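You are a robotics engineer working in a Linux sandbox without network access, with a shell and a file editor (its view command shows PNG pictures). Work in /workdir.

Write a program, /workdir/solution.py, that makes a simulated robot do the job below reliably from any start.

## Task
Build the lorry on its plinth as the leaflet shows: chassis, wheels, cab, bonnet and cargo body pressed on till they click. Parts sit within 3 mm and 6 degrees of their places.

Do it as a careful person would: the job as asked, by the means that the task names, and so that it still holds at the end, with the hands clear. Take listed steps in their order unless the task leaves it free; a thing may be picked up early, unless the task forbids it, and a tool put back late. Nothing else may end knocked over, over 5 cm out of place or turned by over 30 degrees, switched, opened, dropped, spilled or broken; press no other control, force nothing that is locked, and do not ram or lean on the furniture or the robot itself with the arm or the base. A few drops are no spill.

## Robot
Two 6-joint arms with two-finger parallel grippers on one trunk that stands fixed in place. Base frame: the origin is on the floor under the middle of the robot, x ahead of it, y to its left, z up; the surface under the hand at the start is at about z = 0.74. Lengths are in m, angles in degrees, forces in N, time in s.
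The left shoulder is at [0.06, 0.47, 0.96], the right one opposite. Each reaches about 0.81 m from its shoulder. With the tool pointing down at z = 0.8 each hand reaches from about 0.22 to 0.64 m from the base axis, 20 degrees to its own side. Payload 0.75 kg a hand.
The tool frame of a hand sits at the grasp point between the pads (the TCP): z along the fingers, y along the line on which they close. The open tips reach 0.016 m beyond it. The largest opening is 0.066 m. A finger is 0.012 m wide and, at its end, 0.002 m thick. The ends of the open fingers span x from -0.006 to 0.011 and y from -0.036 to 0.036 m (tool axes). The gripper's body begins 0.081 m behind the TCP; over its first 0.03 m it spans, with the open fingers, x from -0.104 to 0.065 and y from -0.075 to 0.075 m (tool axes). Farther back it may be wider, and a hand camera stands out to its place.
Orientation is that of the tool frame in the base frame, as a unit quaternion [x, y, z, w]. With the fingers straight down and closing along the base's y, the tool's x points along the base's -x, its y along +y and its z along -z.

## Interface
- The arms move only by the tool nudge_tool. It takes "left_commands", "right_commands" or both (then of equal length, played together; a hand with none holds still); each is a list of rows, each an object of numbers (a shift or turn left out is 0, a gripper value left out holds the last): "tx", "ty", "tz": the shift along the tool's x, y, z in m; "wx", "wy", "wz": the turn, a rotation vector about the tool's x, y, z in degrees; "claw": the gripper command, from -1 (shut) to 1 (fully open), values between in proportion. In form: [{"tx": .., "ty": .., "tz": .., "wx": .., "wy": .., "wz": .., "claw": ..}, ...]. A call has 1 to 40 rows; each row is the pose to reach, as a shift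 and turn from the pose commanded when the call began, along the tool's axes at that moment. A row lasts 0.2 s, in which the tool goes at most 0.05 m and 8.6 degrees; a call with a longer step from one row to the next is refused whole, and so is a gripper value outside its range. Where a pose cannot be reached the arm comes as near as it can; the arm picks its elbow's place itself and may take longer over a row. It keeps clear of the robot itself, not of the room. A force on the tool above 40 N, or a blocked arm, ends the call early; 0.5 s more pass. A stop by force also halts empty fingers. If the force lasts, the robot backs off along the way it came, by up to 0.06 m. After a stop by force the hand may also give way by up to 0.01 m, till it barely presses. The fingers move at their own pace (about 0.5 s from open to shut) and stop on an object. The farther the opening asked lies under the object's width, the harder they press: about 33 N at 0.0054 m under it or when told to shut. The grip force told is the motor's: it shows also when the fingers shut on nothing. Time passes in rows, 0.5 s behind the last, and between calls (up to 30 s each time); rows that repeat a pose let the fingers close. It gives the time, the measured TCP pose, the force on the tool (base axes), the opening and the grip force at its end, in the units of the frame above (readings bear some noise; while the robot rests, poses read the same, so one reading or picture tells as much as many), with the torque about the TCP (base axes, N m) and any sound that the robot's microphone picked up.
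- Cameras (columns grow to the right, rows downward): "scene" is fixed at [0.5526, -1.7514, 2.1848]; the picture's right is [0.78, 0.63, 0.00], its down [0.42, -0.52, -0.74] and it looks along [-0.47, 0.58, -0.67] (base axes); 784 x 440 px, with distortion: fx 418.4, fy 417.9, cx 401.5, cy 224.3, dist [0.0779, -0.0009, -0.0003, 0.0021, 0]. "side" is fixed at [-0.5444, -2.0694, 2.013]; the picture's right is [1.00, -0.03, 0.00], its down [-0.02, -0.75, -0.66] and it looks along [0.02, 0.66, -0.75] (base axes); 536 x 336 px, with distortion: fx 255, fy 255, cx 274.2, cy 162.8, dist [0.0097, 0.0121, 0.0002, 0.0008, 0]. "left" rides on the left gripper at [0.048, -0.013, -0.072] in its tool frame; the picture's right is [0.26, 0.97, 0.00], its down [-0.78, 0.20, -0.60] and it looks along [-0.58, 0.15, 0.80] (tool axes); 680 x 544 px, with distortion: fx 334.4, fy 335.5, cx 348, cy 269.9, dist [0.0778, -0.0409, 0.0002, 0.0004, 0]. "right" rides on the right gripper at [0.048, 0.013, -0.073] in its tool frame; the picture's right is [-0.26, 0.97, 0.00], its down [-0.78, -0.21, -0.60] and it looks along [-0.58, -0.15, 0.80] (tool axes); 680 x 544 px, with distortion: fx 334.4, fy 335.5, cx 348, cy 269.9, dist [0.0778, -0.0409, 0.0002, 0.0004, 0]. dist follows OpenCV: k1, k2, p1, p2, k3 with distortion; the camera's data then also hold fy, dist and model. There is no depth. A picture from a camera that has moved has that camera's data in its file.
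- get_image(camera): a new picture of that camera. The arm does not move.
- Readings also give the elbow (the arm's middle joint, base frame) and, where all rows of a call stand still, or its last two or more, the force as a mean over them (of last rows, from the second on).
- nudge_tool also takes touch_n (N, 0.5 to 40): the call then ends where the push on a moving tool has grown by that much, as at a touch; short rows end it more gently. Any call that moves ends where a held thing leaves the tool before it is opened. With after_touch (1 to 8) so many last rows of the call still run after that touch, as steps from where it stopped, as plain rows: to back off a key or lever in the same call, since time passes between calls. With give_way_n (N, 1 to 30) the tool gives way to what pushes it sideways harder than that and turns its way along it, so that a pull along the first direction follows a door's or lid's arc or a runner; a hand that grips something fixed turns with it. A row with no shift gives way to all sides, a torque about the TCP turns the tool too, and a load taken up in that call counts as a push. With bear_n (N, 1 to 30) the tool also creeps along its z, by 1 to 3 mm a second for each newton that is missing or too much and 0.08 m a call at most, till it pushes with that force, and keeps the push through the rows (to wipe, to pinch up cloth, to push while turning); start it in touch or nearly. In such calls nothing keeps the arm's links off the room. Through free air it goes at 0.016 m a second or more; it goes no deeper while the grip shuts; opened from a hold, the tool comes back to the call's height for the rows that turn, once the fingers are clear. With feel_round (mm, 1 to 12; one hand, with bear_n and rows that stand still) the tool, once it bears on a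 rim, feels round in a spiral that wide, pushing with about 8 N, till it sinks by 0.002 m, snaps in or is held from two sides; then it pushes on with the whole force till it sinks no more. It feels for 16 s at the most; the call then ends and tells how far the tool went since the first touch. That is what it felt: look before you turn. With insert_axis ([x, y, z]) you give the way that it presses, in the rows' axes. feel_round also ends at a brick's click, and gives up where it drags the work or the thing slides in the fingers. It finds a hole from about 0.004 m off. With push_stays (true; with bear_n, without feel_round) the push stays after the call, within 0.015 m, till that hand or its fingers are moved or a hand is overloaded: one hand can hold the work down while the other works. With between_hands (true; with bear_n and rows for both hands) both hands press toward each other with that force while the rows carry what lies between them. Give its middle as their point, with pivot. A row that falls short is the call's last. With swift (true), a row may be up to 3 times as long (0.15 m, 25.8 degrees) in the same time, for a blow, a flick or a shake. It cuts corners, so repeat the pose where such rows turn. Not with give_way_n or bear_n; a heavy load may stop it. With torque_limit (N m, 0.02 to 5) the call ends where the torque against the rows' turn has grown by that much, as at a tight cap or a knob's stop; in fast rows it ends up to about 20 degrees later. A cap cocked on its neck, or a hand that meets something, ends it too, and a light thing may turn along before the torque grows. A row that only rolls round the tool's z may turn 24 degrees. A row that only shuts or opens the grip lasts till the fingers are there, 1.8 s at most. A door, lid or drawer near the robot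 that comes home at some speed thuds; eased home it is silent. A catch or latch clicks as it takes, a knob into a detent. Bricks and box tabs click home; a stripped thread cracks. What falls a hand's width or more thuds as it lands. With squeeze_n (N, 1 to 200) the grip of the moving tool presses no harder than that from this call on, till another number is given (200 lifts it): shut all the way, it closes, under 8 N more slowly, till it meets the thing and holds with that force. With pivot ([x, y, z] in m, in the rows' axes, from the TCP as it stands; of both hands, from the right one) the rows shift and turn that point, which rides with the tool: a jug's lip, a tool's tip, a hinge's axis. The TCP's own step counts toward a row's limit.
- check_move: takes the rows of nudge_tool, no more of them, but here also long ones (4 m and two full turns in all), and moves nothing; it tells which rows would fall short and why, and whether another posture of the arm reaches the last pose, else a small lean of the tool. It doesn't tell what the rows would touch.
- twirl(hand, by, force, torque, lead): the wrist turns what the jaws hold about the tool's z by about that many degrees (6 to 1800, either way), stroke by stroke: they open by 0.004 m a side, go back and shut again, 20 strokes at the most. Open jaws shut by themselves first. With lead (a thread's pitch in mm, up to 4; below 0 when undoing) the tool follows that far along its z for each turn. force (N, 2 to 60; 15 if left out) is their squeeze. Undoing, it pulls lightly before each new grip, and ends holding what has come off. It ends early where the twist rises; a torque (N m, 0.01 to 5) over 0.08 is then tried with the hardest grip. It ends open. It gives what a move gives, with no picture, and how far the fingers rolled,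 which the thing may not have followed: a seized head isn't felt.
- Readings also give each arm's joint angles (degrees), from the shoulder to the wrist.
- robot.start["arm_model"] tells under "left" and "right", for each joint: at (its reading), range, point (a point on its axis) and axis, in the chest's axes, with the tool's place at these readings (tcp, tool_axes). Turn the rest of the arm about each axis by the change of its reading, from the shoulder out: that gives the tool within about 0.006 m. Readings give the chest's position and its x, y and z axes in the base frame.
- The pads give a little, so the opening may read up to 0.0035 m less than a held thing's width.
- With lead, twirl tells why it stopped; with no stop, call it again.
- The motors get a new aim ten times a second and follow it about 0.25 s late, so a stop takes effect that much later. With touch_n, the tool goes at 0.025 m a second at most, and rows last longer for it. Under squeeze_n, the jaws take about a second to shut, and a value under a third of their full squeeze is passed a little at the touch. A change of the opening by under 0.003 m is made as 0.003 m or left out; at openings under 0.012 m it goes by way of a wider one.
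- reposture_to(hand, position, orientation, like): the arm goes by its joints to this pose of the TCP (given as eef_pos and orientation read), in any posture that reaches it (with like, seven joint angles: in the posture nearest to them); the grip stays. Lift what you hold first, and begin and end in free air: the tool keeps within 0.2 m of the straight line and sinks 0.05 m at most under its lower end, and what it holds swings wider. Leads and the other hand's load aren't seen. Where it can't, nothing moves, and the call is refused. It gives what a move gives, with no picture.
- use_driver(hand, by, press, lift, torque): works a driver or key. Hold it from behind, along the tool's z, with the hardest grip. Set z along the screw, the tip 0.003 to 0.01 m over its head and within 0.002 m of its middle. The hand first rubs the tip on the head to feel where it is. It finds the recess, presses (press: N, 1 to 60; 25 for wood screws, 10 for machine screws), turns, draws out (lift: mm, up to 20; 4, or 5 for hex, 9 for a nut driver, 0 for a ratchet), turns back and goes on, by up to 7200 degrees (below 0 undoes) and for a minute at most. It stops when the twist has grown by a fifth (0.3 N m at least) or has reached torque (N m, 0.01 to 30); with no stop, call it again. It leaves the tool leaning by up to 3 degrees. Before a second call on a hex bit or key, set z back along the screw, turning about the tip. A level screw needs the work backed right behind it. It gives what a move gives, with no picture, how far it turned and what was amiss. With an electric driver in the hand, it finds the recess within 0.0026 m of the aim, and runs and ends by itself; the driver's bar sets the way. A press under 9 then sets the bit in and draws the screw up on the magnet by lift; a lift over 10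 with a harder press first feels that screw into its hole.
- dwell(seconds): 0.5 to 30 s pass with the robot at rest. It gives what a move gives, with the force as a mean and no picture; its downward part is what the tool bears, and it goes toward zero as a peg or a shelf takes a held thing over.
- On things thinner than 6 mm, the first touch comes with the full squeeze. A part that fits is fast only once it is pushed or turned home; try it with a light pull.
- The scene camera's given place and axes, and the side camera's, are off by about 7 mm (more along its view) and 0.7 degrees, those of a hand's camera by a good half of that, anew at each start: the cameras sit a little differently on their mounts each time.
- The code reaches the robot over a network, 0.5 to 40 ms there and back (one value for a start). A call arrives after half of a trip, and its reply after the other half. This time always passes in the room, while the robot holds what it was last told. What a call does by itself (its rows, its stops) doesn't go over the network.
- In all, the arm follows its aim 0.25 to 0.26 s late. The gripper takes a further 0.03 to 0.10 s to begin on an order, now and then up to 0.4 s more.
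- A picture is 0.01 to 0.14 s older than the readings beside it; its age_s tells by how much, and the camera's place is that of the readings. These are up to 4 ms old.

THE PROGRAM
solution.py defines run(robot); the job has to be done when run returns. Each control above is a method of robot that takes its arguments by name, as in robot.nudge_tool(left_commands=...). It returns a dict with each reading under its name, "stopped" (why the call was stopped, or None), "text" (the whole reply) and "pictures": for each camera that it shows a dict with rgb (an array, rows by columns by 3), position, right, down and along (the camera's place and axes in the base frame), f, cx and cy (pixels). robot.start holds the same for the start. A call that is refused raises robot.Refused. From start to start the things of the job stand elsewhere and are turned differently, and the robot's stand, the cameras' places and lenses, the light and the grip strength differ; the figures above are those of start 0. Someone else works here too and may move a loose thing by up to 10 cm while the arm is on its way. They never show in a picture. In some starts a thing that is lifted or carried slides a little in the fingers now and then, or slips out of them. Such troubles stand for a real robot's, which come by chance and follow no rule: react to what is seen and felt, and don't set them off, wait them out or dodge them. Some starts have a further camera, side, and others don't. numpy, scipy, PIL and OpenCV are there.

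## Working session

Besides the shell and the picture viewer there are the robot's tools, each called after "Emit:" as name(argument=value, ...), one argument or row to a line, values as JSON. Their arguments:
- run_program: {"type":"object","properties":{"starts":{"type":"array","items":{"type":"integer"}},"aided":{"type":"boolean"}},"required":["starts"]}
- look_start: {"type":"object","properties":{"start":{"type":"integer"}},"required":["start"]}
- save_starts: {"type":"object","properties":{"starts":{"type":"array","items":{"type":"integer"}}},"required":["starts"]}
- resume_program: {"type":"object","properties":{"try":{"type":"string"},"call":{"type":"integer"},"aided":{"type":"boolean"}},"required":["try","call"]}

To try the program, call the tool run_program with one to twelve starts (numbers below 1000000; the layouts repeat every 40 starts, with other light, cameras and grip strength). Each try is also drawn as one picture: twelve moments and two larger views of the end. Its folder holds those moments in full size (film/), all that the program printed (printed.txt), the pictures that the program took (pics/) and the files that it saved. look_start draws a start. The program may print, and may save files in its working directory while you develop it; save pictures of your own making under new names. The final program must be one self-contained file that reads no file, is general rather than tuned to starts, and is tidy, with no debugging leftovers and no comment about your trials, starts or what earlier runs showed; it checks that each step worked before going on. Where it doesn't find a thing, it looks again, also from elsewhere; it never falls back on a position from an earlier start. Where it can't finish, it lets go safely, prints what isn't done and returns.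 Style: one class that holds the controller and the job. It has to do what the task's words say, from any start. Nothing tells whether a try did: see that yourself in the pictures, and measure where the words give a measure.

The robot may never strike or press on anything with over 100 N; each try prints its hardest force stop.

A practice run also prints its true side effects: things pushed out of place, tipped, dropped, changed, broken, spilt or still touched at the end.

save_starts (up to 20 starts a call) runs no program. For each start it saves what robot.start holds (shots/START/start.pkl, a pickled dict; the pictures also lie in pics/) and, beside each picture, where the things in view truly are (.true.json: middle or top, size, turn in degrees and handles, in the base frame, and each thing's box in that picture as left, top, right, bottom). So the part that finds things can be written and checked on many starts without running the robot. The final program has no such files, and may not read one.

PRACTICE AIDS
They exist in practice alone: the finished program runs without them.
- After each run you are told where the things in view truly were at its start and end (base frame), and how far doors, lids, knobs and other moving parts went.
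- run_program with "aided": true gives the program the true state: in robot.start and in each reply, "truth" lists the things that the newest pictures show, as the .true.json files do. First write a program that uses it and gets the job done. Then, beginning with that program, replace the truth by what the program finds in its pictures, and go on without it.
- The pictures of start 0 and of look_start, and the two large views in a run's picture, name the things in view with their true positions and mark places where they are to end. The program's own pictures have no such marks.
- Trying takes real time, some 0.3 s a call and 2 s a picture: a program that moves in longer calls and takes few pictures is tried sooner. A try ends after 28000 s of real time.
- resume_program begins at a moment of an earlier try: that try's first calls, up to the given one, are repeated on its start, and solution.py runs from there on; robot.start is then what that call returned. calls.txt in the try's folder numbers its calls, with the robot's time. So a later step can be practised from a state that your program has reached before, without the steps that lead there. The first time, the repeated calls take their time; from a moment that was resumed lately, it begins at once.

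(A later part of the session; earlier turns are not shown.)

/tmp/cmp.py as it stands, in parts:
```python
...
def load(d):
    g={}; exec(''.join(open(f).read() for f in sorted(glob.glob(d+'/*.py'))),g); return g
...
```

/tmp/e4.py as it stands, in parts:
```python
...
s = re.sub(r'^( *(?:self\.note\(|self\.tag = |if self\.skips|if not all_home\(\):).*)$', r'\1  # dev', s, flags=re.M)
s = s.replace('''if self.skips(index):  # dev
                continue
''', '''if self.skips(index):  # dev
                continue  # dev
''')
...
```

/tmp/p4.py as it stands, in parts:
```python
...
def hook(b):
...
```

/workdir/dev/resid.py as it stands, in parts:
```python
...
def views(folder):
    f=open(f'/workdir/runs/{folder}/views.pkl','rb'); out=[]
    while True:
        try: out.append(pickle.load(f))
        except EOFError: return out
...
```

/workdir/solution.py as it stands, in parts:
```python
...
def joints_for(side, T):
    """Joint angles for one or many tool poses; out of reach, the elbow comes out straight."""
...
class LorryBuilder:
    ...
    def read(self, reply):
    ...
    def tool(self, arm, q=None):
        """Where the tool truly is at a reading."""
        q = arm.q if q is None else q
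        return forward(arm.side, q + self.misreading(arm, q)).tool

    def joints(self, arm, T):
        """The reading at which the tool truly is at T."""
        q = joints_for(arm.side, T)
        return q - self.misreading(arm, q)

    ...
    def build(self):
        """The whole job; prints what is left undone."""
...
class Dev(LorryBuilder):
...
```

```bash
cd /workdir && cat > dev/rerun.py <<'EOF'
"""exact offline replay of a dev run: dev/py rerun.py folder hookfile  (hookfile defines hook(b), run before build)"""
import sys,os,glob,pickle
folder='/workdir/runs/'+sys.argv[1]
exec(compile(open(folder+'/solution.py').read(),folder+'/solution.py','exec'))
calls=pickle.load(open(folder+'/calls.pkl','rb'))
files=sorted((p for p in glob.glob(folder+'/pics/*.png') if '/000_' not in p),key=lambda p:int(os.path.basename(p).split('_')[0]))
vf=open(folder+'/views.pkl','rb')
class Replay:
    Refused=KeyError
    def __init__(s): s.k=s.p=0; s.dev=0
    def get_image(s,camera):
        name,pic,snap,tag=pickle.load(vf); assert name==camera
        pic['rgb']=cv2.imread(files[s.p])[...,::-1].copy(); s.p+=1
        return {'pictures':{camera:pic},'text':''}
    def __getattr__(s,name):
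        def call(**k):
            if s.k>=len(calls): raise SystemExit
            n,nm,kk,r=calls[s.k]; s.k+=1
            assert nm==name,(n,nm,name)
            for h in('left_commands','right_commands'):
                if h in kk:
                    d=max(abs(kk[h][-1][a]-k[h][-1][a]) for a in('tx','ty','tz'))
                    if d>max(s.dev*2,2e-4): s.dev=d; print('DEVIATES',n,d,flush=True)
            return r
        return call
import json
r=Replay(); st=dict(calls[0][3]); 
s0=int(sys.argv[1].split('start')[1])%40
st=pickle.load(open(f'/workdir/shots/{s0}/start.pkl','rb')) if not os.path.exists(folder+'/start.pkl') else pickle.load(open(folder+'/start.pkl','rb'))
r.start=st
os.makedirs('/tmp/re_'+sys.argv[1],exist_ok=True); os.chdir('/tmp/re_'+sys.argv[1])
cv2.imwrite=lambda *a:None
b=Dev(r); exec(open(sys.argv[2]).read())
try: b.build()
except (SystemExit,SystemError): pass
EOF
cat > /tmp/h_settle.py <<'EOF'
out=open('settle.pkl','wb')
def settle(arm,T,within,old=b.settle):
    rec=dict(tag=b.tag,n=b.robot.n,arm=arm.name,caller=sys._getframe(1).f_code.co_name,T=T,start=b.tool(arm),goal=b.joints(arm,T),q=[arm.q],lag=[arm.lag.copy()],cmd=[joints_for(arm.side,arm.command)],F=[arm.force],held=arm.held and arm.held.kind)
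    f=b.follow
    def follow(*a,**k):
        f(*a,**k); rec['q'].append(arm.q); rec['lag'].append(arm.lag.copy()); rec['cmd'].append(joints_for(arm.side,arm.command)); rec['F'].append(arm.force)
    b.follow=follow
    try: free=old(arm,T,within)
    finally: del b.follow
    rec.update(end=b.tool(arm),free=free); pickle.dump(rec,out); out.flush()
    return free
b.settle=settle
EOF
ls shots | head -3; for s in 41 59; do (nohup dev/py rerun.py 030_start$s /tmp/h_settle.py > /tmp/re$s.txt 2>&1 &); done; sleep 150; cat /tmp/re41.txt /tmp/re59.txt | tail; tail -2 /tmp/re_030_start41/log.txt | cut -c1-150
```

```text
0
1
10
  look [86, 87] tool [-0.1  0.1 -0. ] plinth [0.3 0.5 0.1] hand [ 0.2  0.1 -0.3  0.3 -0.1  0.1] left:0.85/125 righ:0.59/187 plin:0.53/1740 whee:0.42/7
  730 4 wheel: crept [ 0.4 -0.3  1.5] [ 0.5 -0.9  0.2]
```

```bash
cd /workdir && for s in 41 42 44 47 54 59 69; do echo "== $s"; grep -E "SETBACK|: tow|: found|push back|again|heard: (pop|thud)|result" runs/030_start$s/log.txt | grep -v judge | grep -v -E "result.*(True|\[0\.[0-9] +-?0\.[0-9]* +[01]\.)" | sed -e "s/SETBACK RuntimeError/!/" | cut -c1-120 | grep -v -E "caught|cannot get"; done
```

```text
== 41
  605 4 wheel: tow left 0.9 [-83.5  15.4   0. ] [-0.   0.   0.5]
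  662 4 wheel: found [ 4.6  2.2 -0.1] [ 0.  -0.   0.4]
  936 6 engine: result [0.5 1.  0.7] score 0.58 click False 
  948 7 cab: !('the cab is not where it was') 
  #1036 nudge_ l n3 [-0.1  0.2 -0.1] F[-0.8  2.5 -1.1] w24.8 g33 heard: pop
 1518 10 seat: again 7 
 1534 10 seat: !('no way to press') 
 1534 10 seat: again 8 
 1573 10 seat: again 0 
 1614 10 seat: again 7 
 1620 10 seat: !('no way to press') 
 1620 10 seat: again 8 
 1658 10 seat: again 0 
 1695 10 seat: result [ 0.6 -0.1  2.3] score 0.39 click False 
 1860 11 seat: result [ 0.5 -0.4  2.3] score 0.50 click False 
 1994 12 windscreen: result [ 1.3 -0.1  2.5] score 0.62 click False 
 2895 14 tank: result [ 0.1 -0.   1.6] score 0.50 click False 
== 42
  609 4 wheel: tow left 0.3 [-25.4  20.    0. ] [-0.   0.   1.4]
  640 4 wheel: tow left 0.3 [-25.5  19.9   0. ] [-0.1  0.   1.5]
  690 4 wheel: found [-0.1  1.6 -0. ] [ 0.1 -0.  -1.4]
  948 6 engine: !('the engine is not where it was') 
  #1207 nudge_ l n3 [ 0.1 -0.3  0.1] F[-1.4  1.7 -0.3] w24.8 g33 heard: pop
 1772 10 seat: !('the seat sits badly in the fingers') 
 1985 10 seat: !('the seat sits badly in the fingers') 
 2228 10 seat: !('the seat sits badly in the fingers') 
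 2434 10 seat: again 7 
 2451 10 seat: !('no way to press') 
 2451 10 seat: again 8 
 2491 10 seat: again 0 
 2532 10 seat: again 7 
 2538 10 seat: !('no way to press') 
 2538 10 seat: again 8 
 2577 10 seat: again 0 
 2767 11 seat: result [ 1.1 -0.2  1.3] score 0.51 click False 
 2900 12 windscreen: result [ 0.5 -0.5  0.3] score 0.60 click False 
 2953 13 roof: !('stopped in row 5 (right hand): the held thing left the tool; the commanded pose is now the measured on
== 44
  574 4 wheel: tow left 0.5 [-80.1  18.6   0.1] [ 0.1 -0.   8.3]
  634 4 wheel: found [ 4.9  0.6 -0.2] [-0.1  0.  -4.3]
 1777 10 seat: result [1.7 0.4 1.1] score 0.49 click False 
 1942 11 seat: result [ 0.2 -0.1  1.4] score 0.49 click False 
 2270 12 windscreen: result [ 1.  -0.4  2. ] score 0.67 click False 
 2899 13 roof: result [ 0.7 -0.4  0.6] score 0.70 click False 
 3249 14 tank: result [ 0.2 -0.2  0.9] score 0.53 click False 
== 47
  595 4 wheel: tow left 0.3 [-37.5   2.7   0.2] [-0.   0.  -0.2]
  652 4 wheel: found [-1.3  1.3 -0.1] [ 0.  -0.   0.1]
  838 5 radiator: result [0.3 0.3 2.1] score 0.62 click False 
  854 6 engine: !('the engine is not where it was') 
 1924 11 seat: result [ 0.4 -0.4  2.1] score 0.36 click False 
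 1995 12 windscreen: result [ 1.1 -0.3  2.5] score 0.62 click False 
 2082 13 roof: result [ 0.8 -0.4  0.2] score 0.70 click False 
 2262 14 tank: result [0.3 0.2 2.9] score 0.48 click False 
 2436 16 drum: result [0.5 1.1 0.9] score 0.70 click False 
 2743 17 drum: result [0.1 1.2 0.5] score 0.60 click False 
 2883 18 wheel: result [0.3 1.4 0.5] score 0.58 click False 
 3138 end: push back left [[-1.5, -0.3, 1.0], [-0.4, 0.5, 1.6]] [37.4 -0.6  0. ] [ 0.  -0.  -0.3]
 3195 end: found [-5.2  0.6  0. ] [-0.  -0.   0.5]
== 54
  628 4 wheel: tow left 0.6 [-80.4  34.6  -0.1] [-0.   0.   1.5]
  687 4 wheel: found [-1.4 -0.4  0. ] [ 0.  -0.   0.4]
 1838 11 seat: result [ 0.6 -0.2  1.6] score 0.51 click False 
 1969 12 windscreen: result [ 0.3 -0.3  0.3] score 0.62 click False 
 2079 13 roof: result [ 0.5 -0.4  0.2] score 0.66 click False 
 2126 14 tank: !('the tank sits badly in the fingers') 
== 59
  552 4 wheel: tow left 0.4 [-87.2  -3.4   0. ] [ 0.1 -0.   1.8]
  614 4 wheel: found [ 0.9  1.7 -0. ] [-0.1  0.  -0.4]
 1591 10 seat: !('the seat does not go down') 
 1848 10 seat: result [ 0.2 -0.8  4. ] score 0.49 click False 
 2109 12 windscreen: result [ 0.3 -0.5  0.2] score 0.58 click False 
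 2477 13 roof: result [ 0.5 -0.5  0.9] score 0.72 click False 
 2696 14 tank: result [ 0.4 -0.1  1.2] score 0.51 click False 
 3024 16 drum: result [0.6 1.  1. ] score 0.66 click False 
== 69
  286 1 wheel: tow left 1.1 [-81.3   1.3  -0.1] [-0.   0.  -1.2]
  340 1 wheel: found [ 3.8  1.3 -0.1] [ 0. -0.  1.]
  754 4 wheel: tow left 0.6 [-33.5   9.1   0. ] [-0.   0.   1.8]
  814 4 wheel: found [-1.2  1.9 -0.1] [ 0.  -0.  -1.2]
 1058 7 cab: tow left 0.4 [-21.3  -0.7   0.2] [-0.1 -0.   1.4]
 1109 7 cab: found [-5.8 -0.1 -0.2] [ 0.1 -0.  -0.9]
 1759 10 seat: result [0.6 1.6 2.3] score 0.54 click False 
 1974 11 seat: result [ 0.7 -0.3  3.6] score 0.47 click False 
 2051 12 windscreen: result [1.1 0.1 1.8] score 0.59 click False 
 2213 13 roof: result [ 0.5 -0.4  0.2] score 0.69 click False 
 2322 14 tank: result [ 0.2 -0.   0.3] score 0.52 click False 
 2539 16 drum: result [0.6 1.4 0.1] score 0.69 click False 
 3058 18 wheel: result [0.3 1.3 0.3] score 0.61 click False 
 3253 end: push back left [[0.4, 1.5, 2.5], [1.4, 2.1, 3.0]] [139.1 -11.9   0. ] [ 0.  -0.  -1.9]
 3326 end: found [ 5.8  5.9 -0. ] [-0.  -0.   0.1]
```

```bash
cd /workdir; ls; ls runs | tail -20; cat /tmp/re41.txt | tail -5; cat /tmp/re59.txt | tail -5; ls -la /tmp/re_030_start*/ | head -30; wc -l src/*.py; ps aux | grep rerun | head
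```

```text
__pycache__
dev
pics
runs
shots
solution.py
src
start0
028_start60
028_start66
028_start67
028_start76
029_start41
029_start42
029_start44
029_start47
029_start52
029_start54
029_start59
029_start69
030_start41
030_start42
030_start44
030_start47
030_start52
030_start54
030_start59
030_start69
/tmp/re_030_start41/:
total 2580
drwxr-xr-x 2 agent agent    4096 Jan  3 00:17 .
drwxrwxrwt 9 root  root     4096 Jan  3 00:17 ..
-rw-r--r-- 1 agent agent   92054 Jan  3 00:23 log.txt
-rw-r--r-- 1 agent agent   39144 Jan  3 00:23 servo.pkl
-rw-r--r-- 1 agent agent  214293 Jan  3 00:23 settle.pkl
-rw-r--r-- 1 agent agent 2264702 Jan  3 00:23 views.pkl

/tmp/re_030_start59/:
total 2772
drwxr-xr-x 2 agent agent    4096 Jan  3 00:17 .
drwxrwxrwt 9 root  root     4096 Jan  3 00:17 ..
-rw-r--r-- 1 agent agent   95510 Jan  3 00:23 log.txt
-rw-r--r-- 1 agent agent   47455 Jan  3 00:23 servo.pkl
-rw-r--r-- 1 agent agent  218524 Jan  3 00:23 settle.pkl
-rw-r--r-- 1 agent agent 2445039 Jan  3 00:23 views.pkl
   183 src/a_geo.py
   177 src/b_parts.py
   164 src/c_see.py
   181 src/d_arm.py
   325 src/e_state.py
   256 src/f_find.py
   296 src/g_move.py
   203 src/h_plan.py
   665 src/i_job.py
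  2450 total
agent    21598  0.0  0.1   5260  4240 ?        S    00:17   0:00 /bin/sh dev/py rerun.py 030_start41 /tmp/h_settle.py
agent    21600  0.0  0.1   5260  4152 ?        S    00:17   0:00 /bin/sh dev/py rerun.py 030_start59 /tmp/h_settle.py
agent    21794  0.0  0.0   4320  2632 ?        S    00:23   0:00 grep rerun
```

```bash
cd /workdir; cat src/g_move.py
```

```text
    # ------------------------------------------------------------ moving

    def play(self, tracks):
        """Sends (arm, commanded poses) tracks in step; tells whether they ran to their end."""
        length = max(len(poses) for _, poses in tracks)
        for begin in range(0, length, 40):
            rows, ends = {}, []
            for arm, poses in tracks:
                poses = [poses[min(k, len(poses) - 1)] for k in range(begin, min(begin + 40, length))]
                shifts = [gap(arm.command, T) * ([1] * 3 + [180 / np.pi] * 3) for T in poses]
                rows[arm.name + '_commands'] = [
                    dict(zip(('tx', 'ty', 'tz', 'wx', 'wy', 'wz'), map(float, v)), claw=arm.claw) for v in shifts]
                ends.append(poses[-1])
            self.read(self.robot.nudge_tool(**rows))
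            text, stopped = self.reply['text'], self.reply['stopped']
            for (arm, _), end in zip(tracks, ends):
                arm.command = arm.reading if stopped else end
                arm.adrift |= bool(stopped) or 'out of reach' in text
            if stopped:
                return False
        return True

    def drive(self, tracks):
        """Plays tracks that have to run to their end."""
        if not self.play([(arm, self.bridged(arm.command, poses)) for arm, poses in tracks]):
            raise RuntimeError(self.reply['stopped'])

    def lead(self, arm, q, drift):
        """How far the command has to lead soft joints that drift up (1), down (-1) or not at all."""
        sag = np.array([[[0, 0.85, 0.2, 0.2, 0.2, 0]], [[0, 0.3, 0.2, 0.2, 0.2, 0]]]) * gravity_load(arm.side, q)
        falling, rising = arm.lag[:, None] - sag
        return (rising + falling) / 2 + drift * (rising - falling) / 2

    def track(self, arm, waypoints, pace, force=np.zeros(3)):
        """Commanded poses that take the readings through the waypoints, and the joints' drift at the end."""
        path = [arm.q]
        for q in waypoints:
            tools = forward(arm.side, np.linspace(path[-1], q, 9)).tool
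            strides = np.linalg.norm(np.reshape([gap(A, B) for A, B in zip(tools, tools[1:])], (-1, 2, 3)), axis=2)
            path += list(np.linspace(path[-1], q, int(8 * (strides / [0.032, 0.11]).max() / pace) + 2)[1:])
        drifts = [np.zeros(6)]
        for change in np.diff(path, axis=0):
            drifts.append(np.clip(drifts[-1] + change / 0.1, -1, 1))
        path, drifts = np.array(path[1:] + path[-1:] * 2), np.array(drifts[1:] + drifts[-1:] + drifts[:1])
        commands = path + self.lead(arm, path, drifts) + give(arm.side, path, force, TIP_CORNERS.mean(0))
        return forward(arm.side, commands).tool, drifts[-2]

    @staticmethod
    def bridged(start, poses):
        """The poses, with others in between wherever a row would be too long."""
        rows = [start]
        for T in poses:
            last, v = rows[-1], gap(rows[-1], T)
            count = int(max(np.linalg.norm(v[:3]) / 0.048, np.linalg.norm(v[3:]) / 0.145)) + 1
            rows += [last @ step(v * k / count) for k in range(1, count + 1)]
        return rows[1:]

    def follow(self, arm, waypoints, pace=1.0, learn=True):
        poses, drift = self.track(arm, waypoints, pace)
        self.drive([(arm, poses)])
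        if learn:
            arm.lag += 0.3 * np.clip(waypoints[-1] - arm.q, -0.4, 0.4) * np.array([drift == -1, drift == 1])

    def line(self, arm, T):
        """Waypoints of the straight way to T, as far as the arm reaches."""
        start = self.tool(arm)
        v = gap(start, T)
        count = int(np.linalg.norm(v[:3]) / 0.012) + 1
        q = self.joints(arm, np.array([start @ step(v * k / count) for k in range(1, count + 1)]))
        return list(q[np.cumprod(joint_room(q) > -4) > 0]) or [arm.q]

    def settle(self, arm, T, within):
        """Goes straight to a pose nearby, and corrects until the readings agree; tells whether the way was free."""
        for rounds in range(4):
            off, turned = np.linalg.norm(gap(self.tool(arm), T).reshape(2, 3), axis=1)
            if off < within and turned < within * 12 or rounds > 1 and off > BLOCKED:
                break
            self.follow(arm, self.line(arm, T), 0.4)
        return np.linalg.norm(gap(self.tool(arm), T)[:3]) < BLOCKED

    def open_to(self, arm, width):
        arm.claw = float(np.clip(2 * width / FULL_OPENING - 1, -1, 1))
        self.drive([(arm, [arm.command] * 2)])

    def park(self, arm):
        """Takes an arm out of the way; there, an absolute move makes its commanded pose known again."""
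        if arm.command is not None and np.abs(arm.q - PARK).max() > 4:
            self.travel(arm, PARK)
        if arm.adrift:
            arm.command, arm.adrift = forward(arm.side, PARK).tool, False
            self.read(self.robot.reposture_to(
                hand=arm.name, position=arm.command[:3, 3].tolist(), like=np.insert(PARK, 2, 0).tolist(),
                orientation=Rotation.from_matrix(arm.command[:3, :3]).as_quat().tolist()))

    def exert(self, arm, T, force, point):
        """Pushes with a point of the tool, so that the tool keeps the pose T for all that its joints give."""
        q = self.joints(arm, T)[None]
        bend = give(arm.side, q, force, point)
        command = forward(arm.side, q + bend + self.lead(arm, q, np.clip(bend / 0.2, -1, 1))).tool[0]
        self.drive([(arm, [arm.command @ step(gap(arm.command, command) / 2), command, command])])

    def push(self, arm, way, point, forces):
        """Pushes along a way, harder and harder, till it clicks or gives way; level pushes slant down, never up."""
        start, extra, sounds = self.tool(arm), np.zeros(3), self.snaps + self.pops
        slanted = way - Z * 0.25 * (1 + way[2])
        for force in forces:
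            shift = self.tool(arm)[:3, 3] - start[:3, 3]
            if self.snaps + self.pops > sounds or np.linalg.norm(shift) > 0.008:
                break
            self.exert(arm, pose(way * (shift @ way)) @ start, slanted * force + extra, point)
            extra = np.clip(extra + 0.6 * np.clip(slanted * force + arm.force, -5, 5), -10, (10, 10, -10 * way[2]))

    def lean(self, arm, degrees):
        """Sets the joints' aims so far from where they would rest."""
        q = arm.q[None]
        way = gap(arm.command, forward(arm.side, q + self.lead(arm, q, 0) + degrees).tool[0])
        shares = np.linspace(0, 1, int(np.linalg.norm(way[:3]) / 0.012) + 2)[1:]
        self.drive([(arm, [arm.command @ step(way * share) for share in shares])])

    def relax(self, arm, force=np.zeros(3)):
        self.lean(arm, give(arm.side, arm.q, force, PINCH_POINT))

    def band(self, arm):
        """The middle and the half width of the leads within which an arm's joints stick."""
        middle, edge = self.lead(arm, np.array([arm.q] * 2), np.c_[0:2])
        return middle, 0.85 * (edge - middle)

    def steer(self, arm, point, wanted, bias):
        """The plain shift of the command that makes the sticking joints move a point as wanted, and their changes."""
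        rates, (middle, half) = point_rates(arm.side, arm.q, point), self.band(arm)
        lead, shift = np.clip(joints_for(arm.side, arm.command) - arm.q - middle - bias, -half, half), np.zeros(3)
        for reach in (0.002, 0.001, 0.0005, 0.0002):
            shifts = shift + reach * self.scatter
            leads = lead + shifts @ np.linalg.inv(rates)[:, :3].T
            changes = leads - (1 - CREEPING) * np.clip(leads, -half, half)
            errors = (changes @ rates.T - np.r_[wanted, 0, 0, 0]) * np.repeat([1, 0.04], 3)
            k = ((errors ** 2).sum(1) + 0.01 * (shifts ** 2).sum(1)).argmin()
            shift = shifts[k]
        return shift, changes[k]

    def creep(self, arm, T, point, way, entry):
        """Edges a point of the tool along a way to where it is at T; where it catches, from entry on, it circles."""
        heading = np.linalg.solve(point_rates(arm.side, arm.q, point), np.r_[way, 0, 0, 0])
        self.lean(arm, self.band(arm)[1] * np.clip(heading * 0.03, -0.8, 0.8))
        across, bias, offset, mark, stuck, free = np.linalg.svd(way[None])[2][1:], 0.0, 0.0, np.inf, 0, 0.0
        slack, sounds = (arm.command - arm.reading)[:3, 3], self.snaps + self.pops
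        for _ in range(160):
            error, q = apply(T, point) - apply(self.tool(arm), point), arm.q
            left, lead, stuck = error @ way, (arm.command - arm.reading)[:3, 3] @ way, stuck + 1
            aside, clear, inside = error - way * left, left > entry + 0.002, left < entry - 0.003
            if left < mark - 0.0007:
                offset = -aside if stuck > 9 and not clear else offset
                free = lead if left > entry or mark > 1 else min(lead, free + 0.001)
                mark, stuck = left, 0
            angle = np.sqrt(5.5 * max(stuck - 7, 0)) * (not clear)
            self.trace(left, aside, (lead - free) * 1000, -arm.force @ way, stuck)  # dev
            arrived = left < (0.0015 if stuck > 3 else -0.001)
            blocked = angle > 15 or stuck > 15 and (clear or not entry)
            if arrived or blocked or self.snaps + self.pops > sounds:
                break
            aside = aside + offset + np.array([np.cos(angle), np.sin(angle)]) @ across * angle * 0.00013
            ahead = 0.0014 if inside else 0.001 * np.clip(1.5 - np.linalg.norm(aside) / 0.001, 0.4, 1)
            shift, changes = self.steer(arm, point, aside * (0.25 if inside else 0.5) + way * ahead, bias)
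            strain = across @ ((arm.command - arm.reading)[:3, 3] + shift - slack) @ across
            shift -= strain * (1 - LEADS[2] / max(np.linalg.norm(strain), LEADS[2]))
            shift -= way * max(lead + shift @ way - free - LEADS[not (clear or inside)] - 0.0001 * stuck, 0)
            self.drive([(arm, [pose(shift) @ arm.command])])
            bias = np.clip(bias + 0.3 * (changes - arm.q + q), -0.4, 0.4)
        self.drive([(arm, [pose(way * min(free - lead, 0)) @ arm.command])])

    # ------------------------------------------------------------ keeping clear

    def limbs(self, arm, q=None):
        """An arm's fingers, hand and forearm as obstacles."""
        q = arm.q if q is None else q
        chain = forward(arm.side, q + self.misreading(arm, q))
        along = Rotation.align_vectors([chain.points[3] - chain.points[2]], [Z])[0].as_matrix()
        return self.fingers(chain.tool, arm.width) + [
            (self.forms['hand'], chain.tool), (self.forms['forearm'], pose(chain.points[2], along))]

    def obstacles(self, but=()):
        return self.furniture + [self.platform] + self.items(but)

    def hand_balls(self, width):
        """The hand as balls in the tool's axes; they grow with the distance from the fingertips."""
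        finger = self.finger_skin + Y * width / 2
        points = np.vstack([finger, finger * [1, -1, 1], self.hand_skin])
        return points, np.interp(-points[:, 2], [0.0, 0.04, 0.1], [0, 0.002, 0.006])

    def room(self, arm, q, width, items, limit=0.008, load=None):
        """The least gap between the items and an arm, with the body that it holds, at each of many readings."""
        chain = forward(arm.side, q + self.misreading(arm, q))
        points, radii = self.hand_balls(width)
        if load:
            extra = apply(load.T, load.form.points[load.form.lottery < 0.25])
            points, radii = np.vstack([points, extra]), np.r_[radii, np.zeros(len(extra))]
        forearms = pose(chain.points[:, 2], chain.axes[:, 3, :, None] * -arm.side * Z)
        return np.minimum(clearance(items, chain.tool, points, radii, limit),
                          clearance(items, forearms, np.linspace(0 * Z, FOREARM * Z, 8), 0.04, limit))

    def route(self, arm, q):
        """Waypoints of the lowest clear way to a reading, with the hand drawn back at its ends if need be; or none."""
        items, options = self.obstacles([arm.held]) + self.limbs(self.other(arm)), []
        for backs in ((0, 0), (0, 0.07), (0.07, 0), (0.07, 0.07)):
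            ends = [self.joints(arm, self.tool(arm, end) @ pose(-Z * back)) if back else end
                    for end, back in zip((arm.q, q), backs)]
            if any(back and joint_room(end) < -3 for end, back in zip(ends, backs)):
                continue
            for height in (0, 0.05, 0.1, 0.16, 0.22):
                top = self.tool(arm, np.array(ends))[:, 2, 3].max() + height
                route = [arm.q, ends[0]] + [self.raised(arm, end, top) for end in ends if height] + [ends[1], q]
                route = route[:1] + [b for a, b in zip(route, route[1:]) if a is not b]
                path = np.vstack([np.linspace(a, b, int(np.abs(b - a).max() / 1.5) + 2)
                                  for a, b in zip(route, route[1:])])
                gaps = self.room(arm, path, arm.width, items, 0.025, arm.held)
                tips = self.tool(arm, path)[:, :3, 3]
                wanted = np.minimum(*[gaps[k] - 0.002 + 0.15 * np.linalg.norm(tips - tips[k], axis=1) for k in (0, -1)])
                if gaps.min() > min(gaps[0], gaps[-1], 0.002) - 0.001:
                    options.append(((gaps - np.minimum(wanted, 0.024)).min(), route))
                    if options[-1][0] > 0:
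                        break
            if options:
                return max(options, key=lambda option: option[0])[1][1:]
        return []

    def travel(self, arm, q):
        """Goes a clear way to a reading; if there is none, by way of the parking place or with the other arm parked."""
        route = self.route(arm, q)
        if not route:
            mover = self.other(arm) if q is PARK else arm
            self.follow(mover, self.route(mover, PARK) or self.fail('no clear way'))
        self.follow(arm, route or self.route(arm, q) or self.fail('no clear way'))

    def raised(self, arm, q, level):
        """A reading with the tool above where it is at q: straight up as far as it reaches, then from the shoulder."""
        T = self.tool(arm, q)
        for share in (1, 0.7, 0.4, 0):
            higher = self.joints(arm, pose(Z * share * (level - T[2, 3])) @ T)
            if joint_room(higher) > -3 and np.abs(higher - q).max() < 50:
                break
        reach = np.hypot(T[0, 3] - 0.06, T[1, 3] - 0.47 * arm.side)
        return higher - np.eye(6)[1] * np.degrees((1 - share) * (level - T[2, 3]) / reach)

    def face(self, arm, target, sights, turned=0.0, avoid=()):
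        """Makes the camera look at a point, by the cheapest sight that the arm can take; tells whether it could."""
        lens, tools, costs = arm.mount @ pose(rotation=turn(X, 16)), [], []
        for direction, distance, cost in sights:
            rolls = Rotation.align_vectors([direction], [Z])[0].as_matrix() @ about(Z, np.arange(0, 360, 15))
            tools += list(pose(target - direction * distance, rolls) @ inverse(lens))
            costs += [cost] * len(rolls)
        q = self.joints(arm, np.array(tools))
        costs = costs + 0.7 * np.abs(q[:, 3]) + 0.5 * np.abs(q[:, 5] - turned) + 1e4 * (joint_room(q) < 4)
        items = self.obstacles([arm.held]) + self.limbs(self.other(arm)) + list(avoid)
        for some in np.array_split(np.argsort(costs)[:(costs < 1e4).sum()], 20):
            clear = some[self.room(arm, q[some], arm.width, items, 0.03, arm.held) > 0.029] if len(some) else some
            route = self.route(arm, q[clear[0]]) if len(clear) else []
            if route:
                self.follow(arm, route)
                return True
        return False

    def watch(self, holder, carrier, T):
        """Brings the free hand to where it sees a part go onto its carrier at T; returns the arms that see it."""
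        arm, body, spot = self.other(holder), holder.held, (T @ holder.held.T)[:3, 3]
        marks = [apply(self.where(thing), thing.form.points) for thing in (body, carrier)]
        marks = [points[np.argsort(np.linalg.norm(points - spot, axis=1) * self.random.random(len(points)))[:120]]
                 for points in marks]
        items, own = self.items() + self.limbs(holder), unit(spot - (T @ holder.mount)[:3, 3])
        directions = [turn(Z, heading) @ turn(Y, dip) @ X for heading in range(0, 360, 20) for dip in (22, 36, 50)]
        merits = []
        for direction in directions:
            eye = spot - direction * 0.2
            shown = [(cast(items, eye, unit(points - eye)).t > np.linalg.norm(points - eye, axis=1) - 0.001).mean()
                     for points in marks]
            merits.append(np.sqrt(np.prod(np.add(shown, 0.01))) * (0.3 + np.linalg.norm(np.cross(direction, own))))
        sights = [(direction, distance, 300 * (1 - merit / max(merits)) + 900 * distance)
                  for direction, merit in zip(directions, merits) for distance in (0.17, 0.21, 0.26, 0.32)]
        ahead = [limb for back in (0, HOVER) for limb in self.limbs(holder, self.joints(holder, T @ pose(-Z * back)))]
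        self.open_freely(arm, FULL_OPENING)
        return [holder, arm] if self.face(arm, spot, sights, avoid=ahead) else [holder]

    def back_off(self, arm):
        """Draws the hand back along its fingers or upward, whichever is clearer."""
        T, items = self.tool(arm), self.obstacles([arm.held])
        ways = [self.line(arm, pose(way * HOVER) @ T) for way in (-T[:3, 2], unit(Z - T[:3, 2]), Z)]
        gaps = [self.room(arm, np.array(way), arm.width, items, 0.005, arm.held).min() + 5e-4 * len(way)
                for way in ways]
        self.follow(arm, ways[int(np.argmax(gaps))], 0.3, learn=False)

    def open_freely(self, arm, width):
        """Opens or shuts an empty hand, drawing it back first where the fingers lack room."""
        for _ in range(2):
            if self.room(arm, arm.q[None], width, self.obstacles())[0] < 0.005:
                self.back_off(arm)
        self.open_to(arm, width)
```

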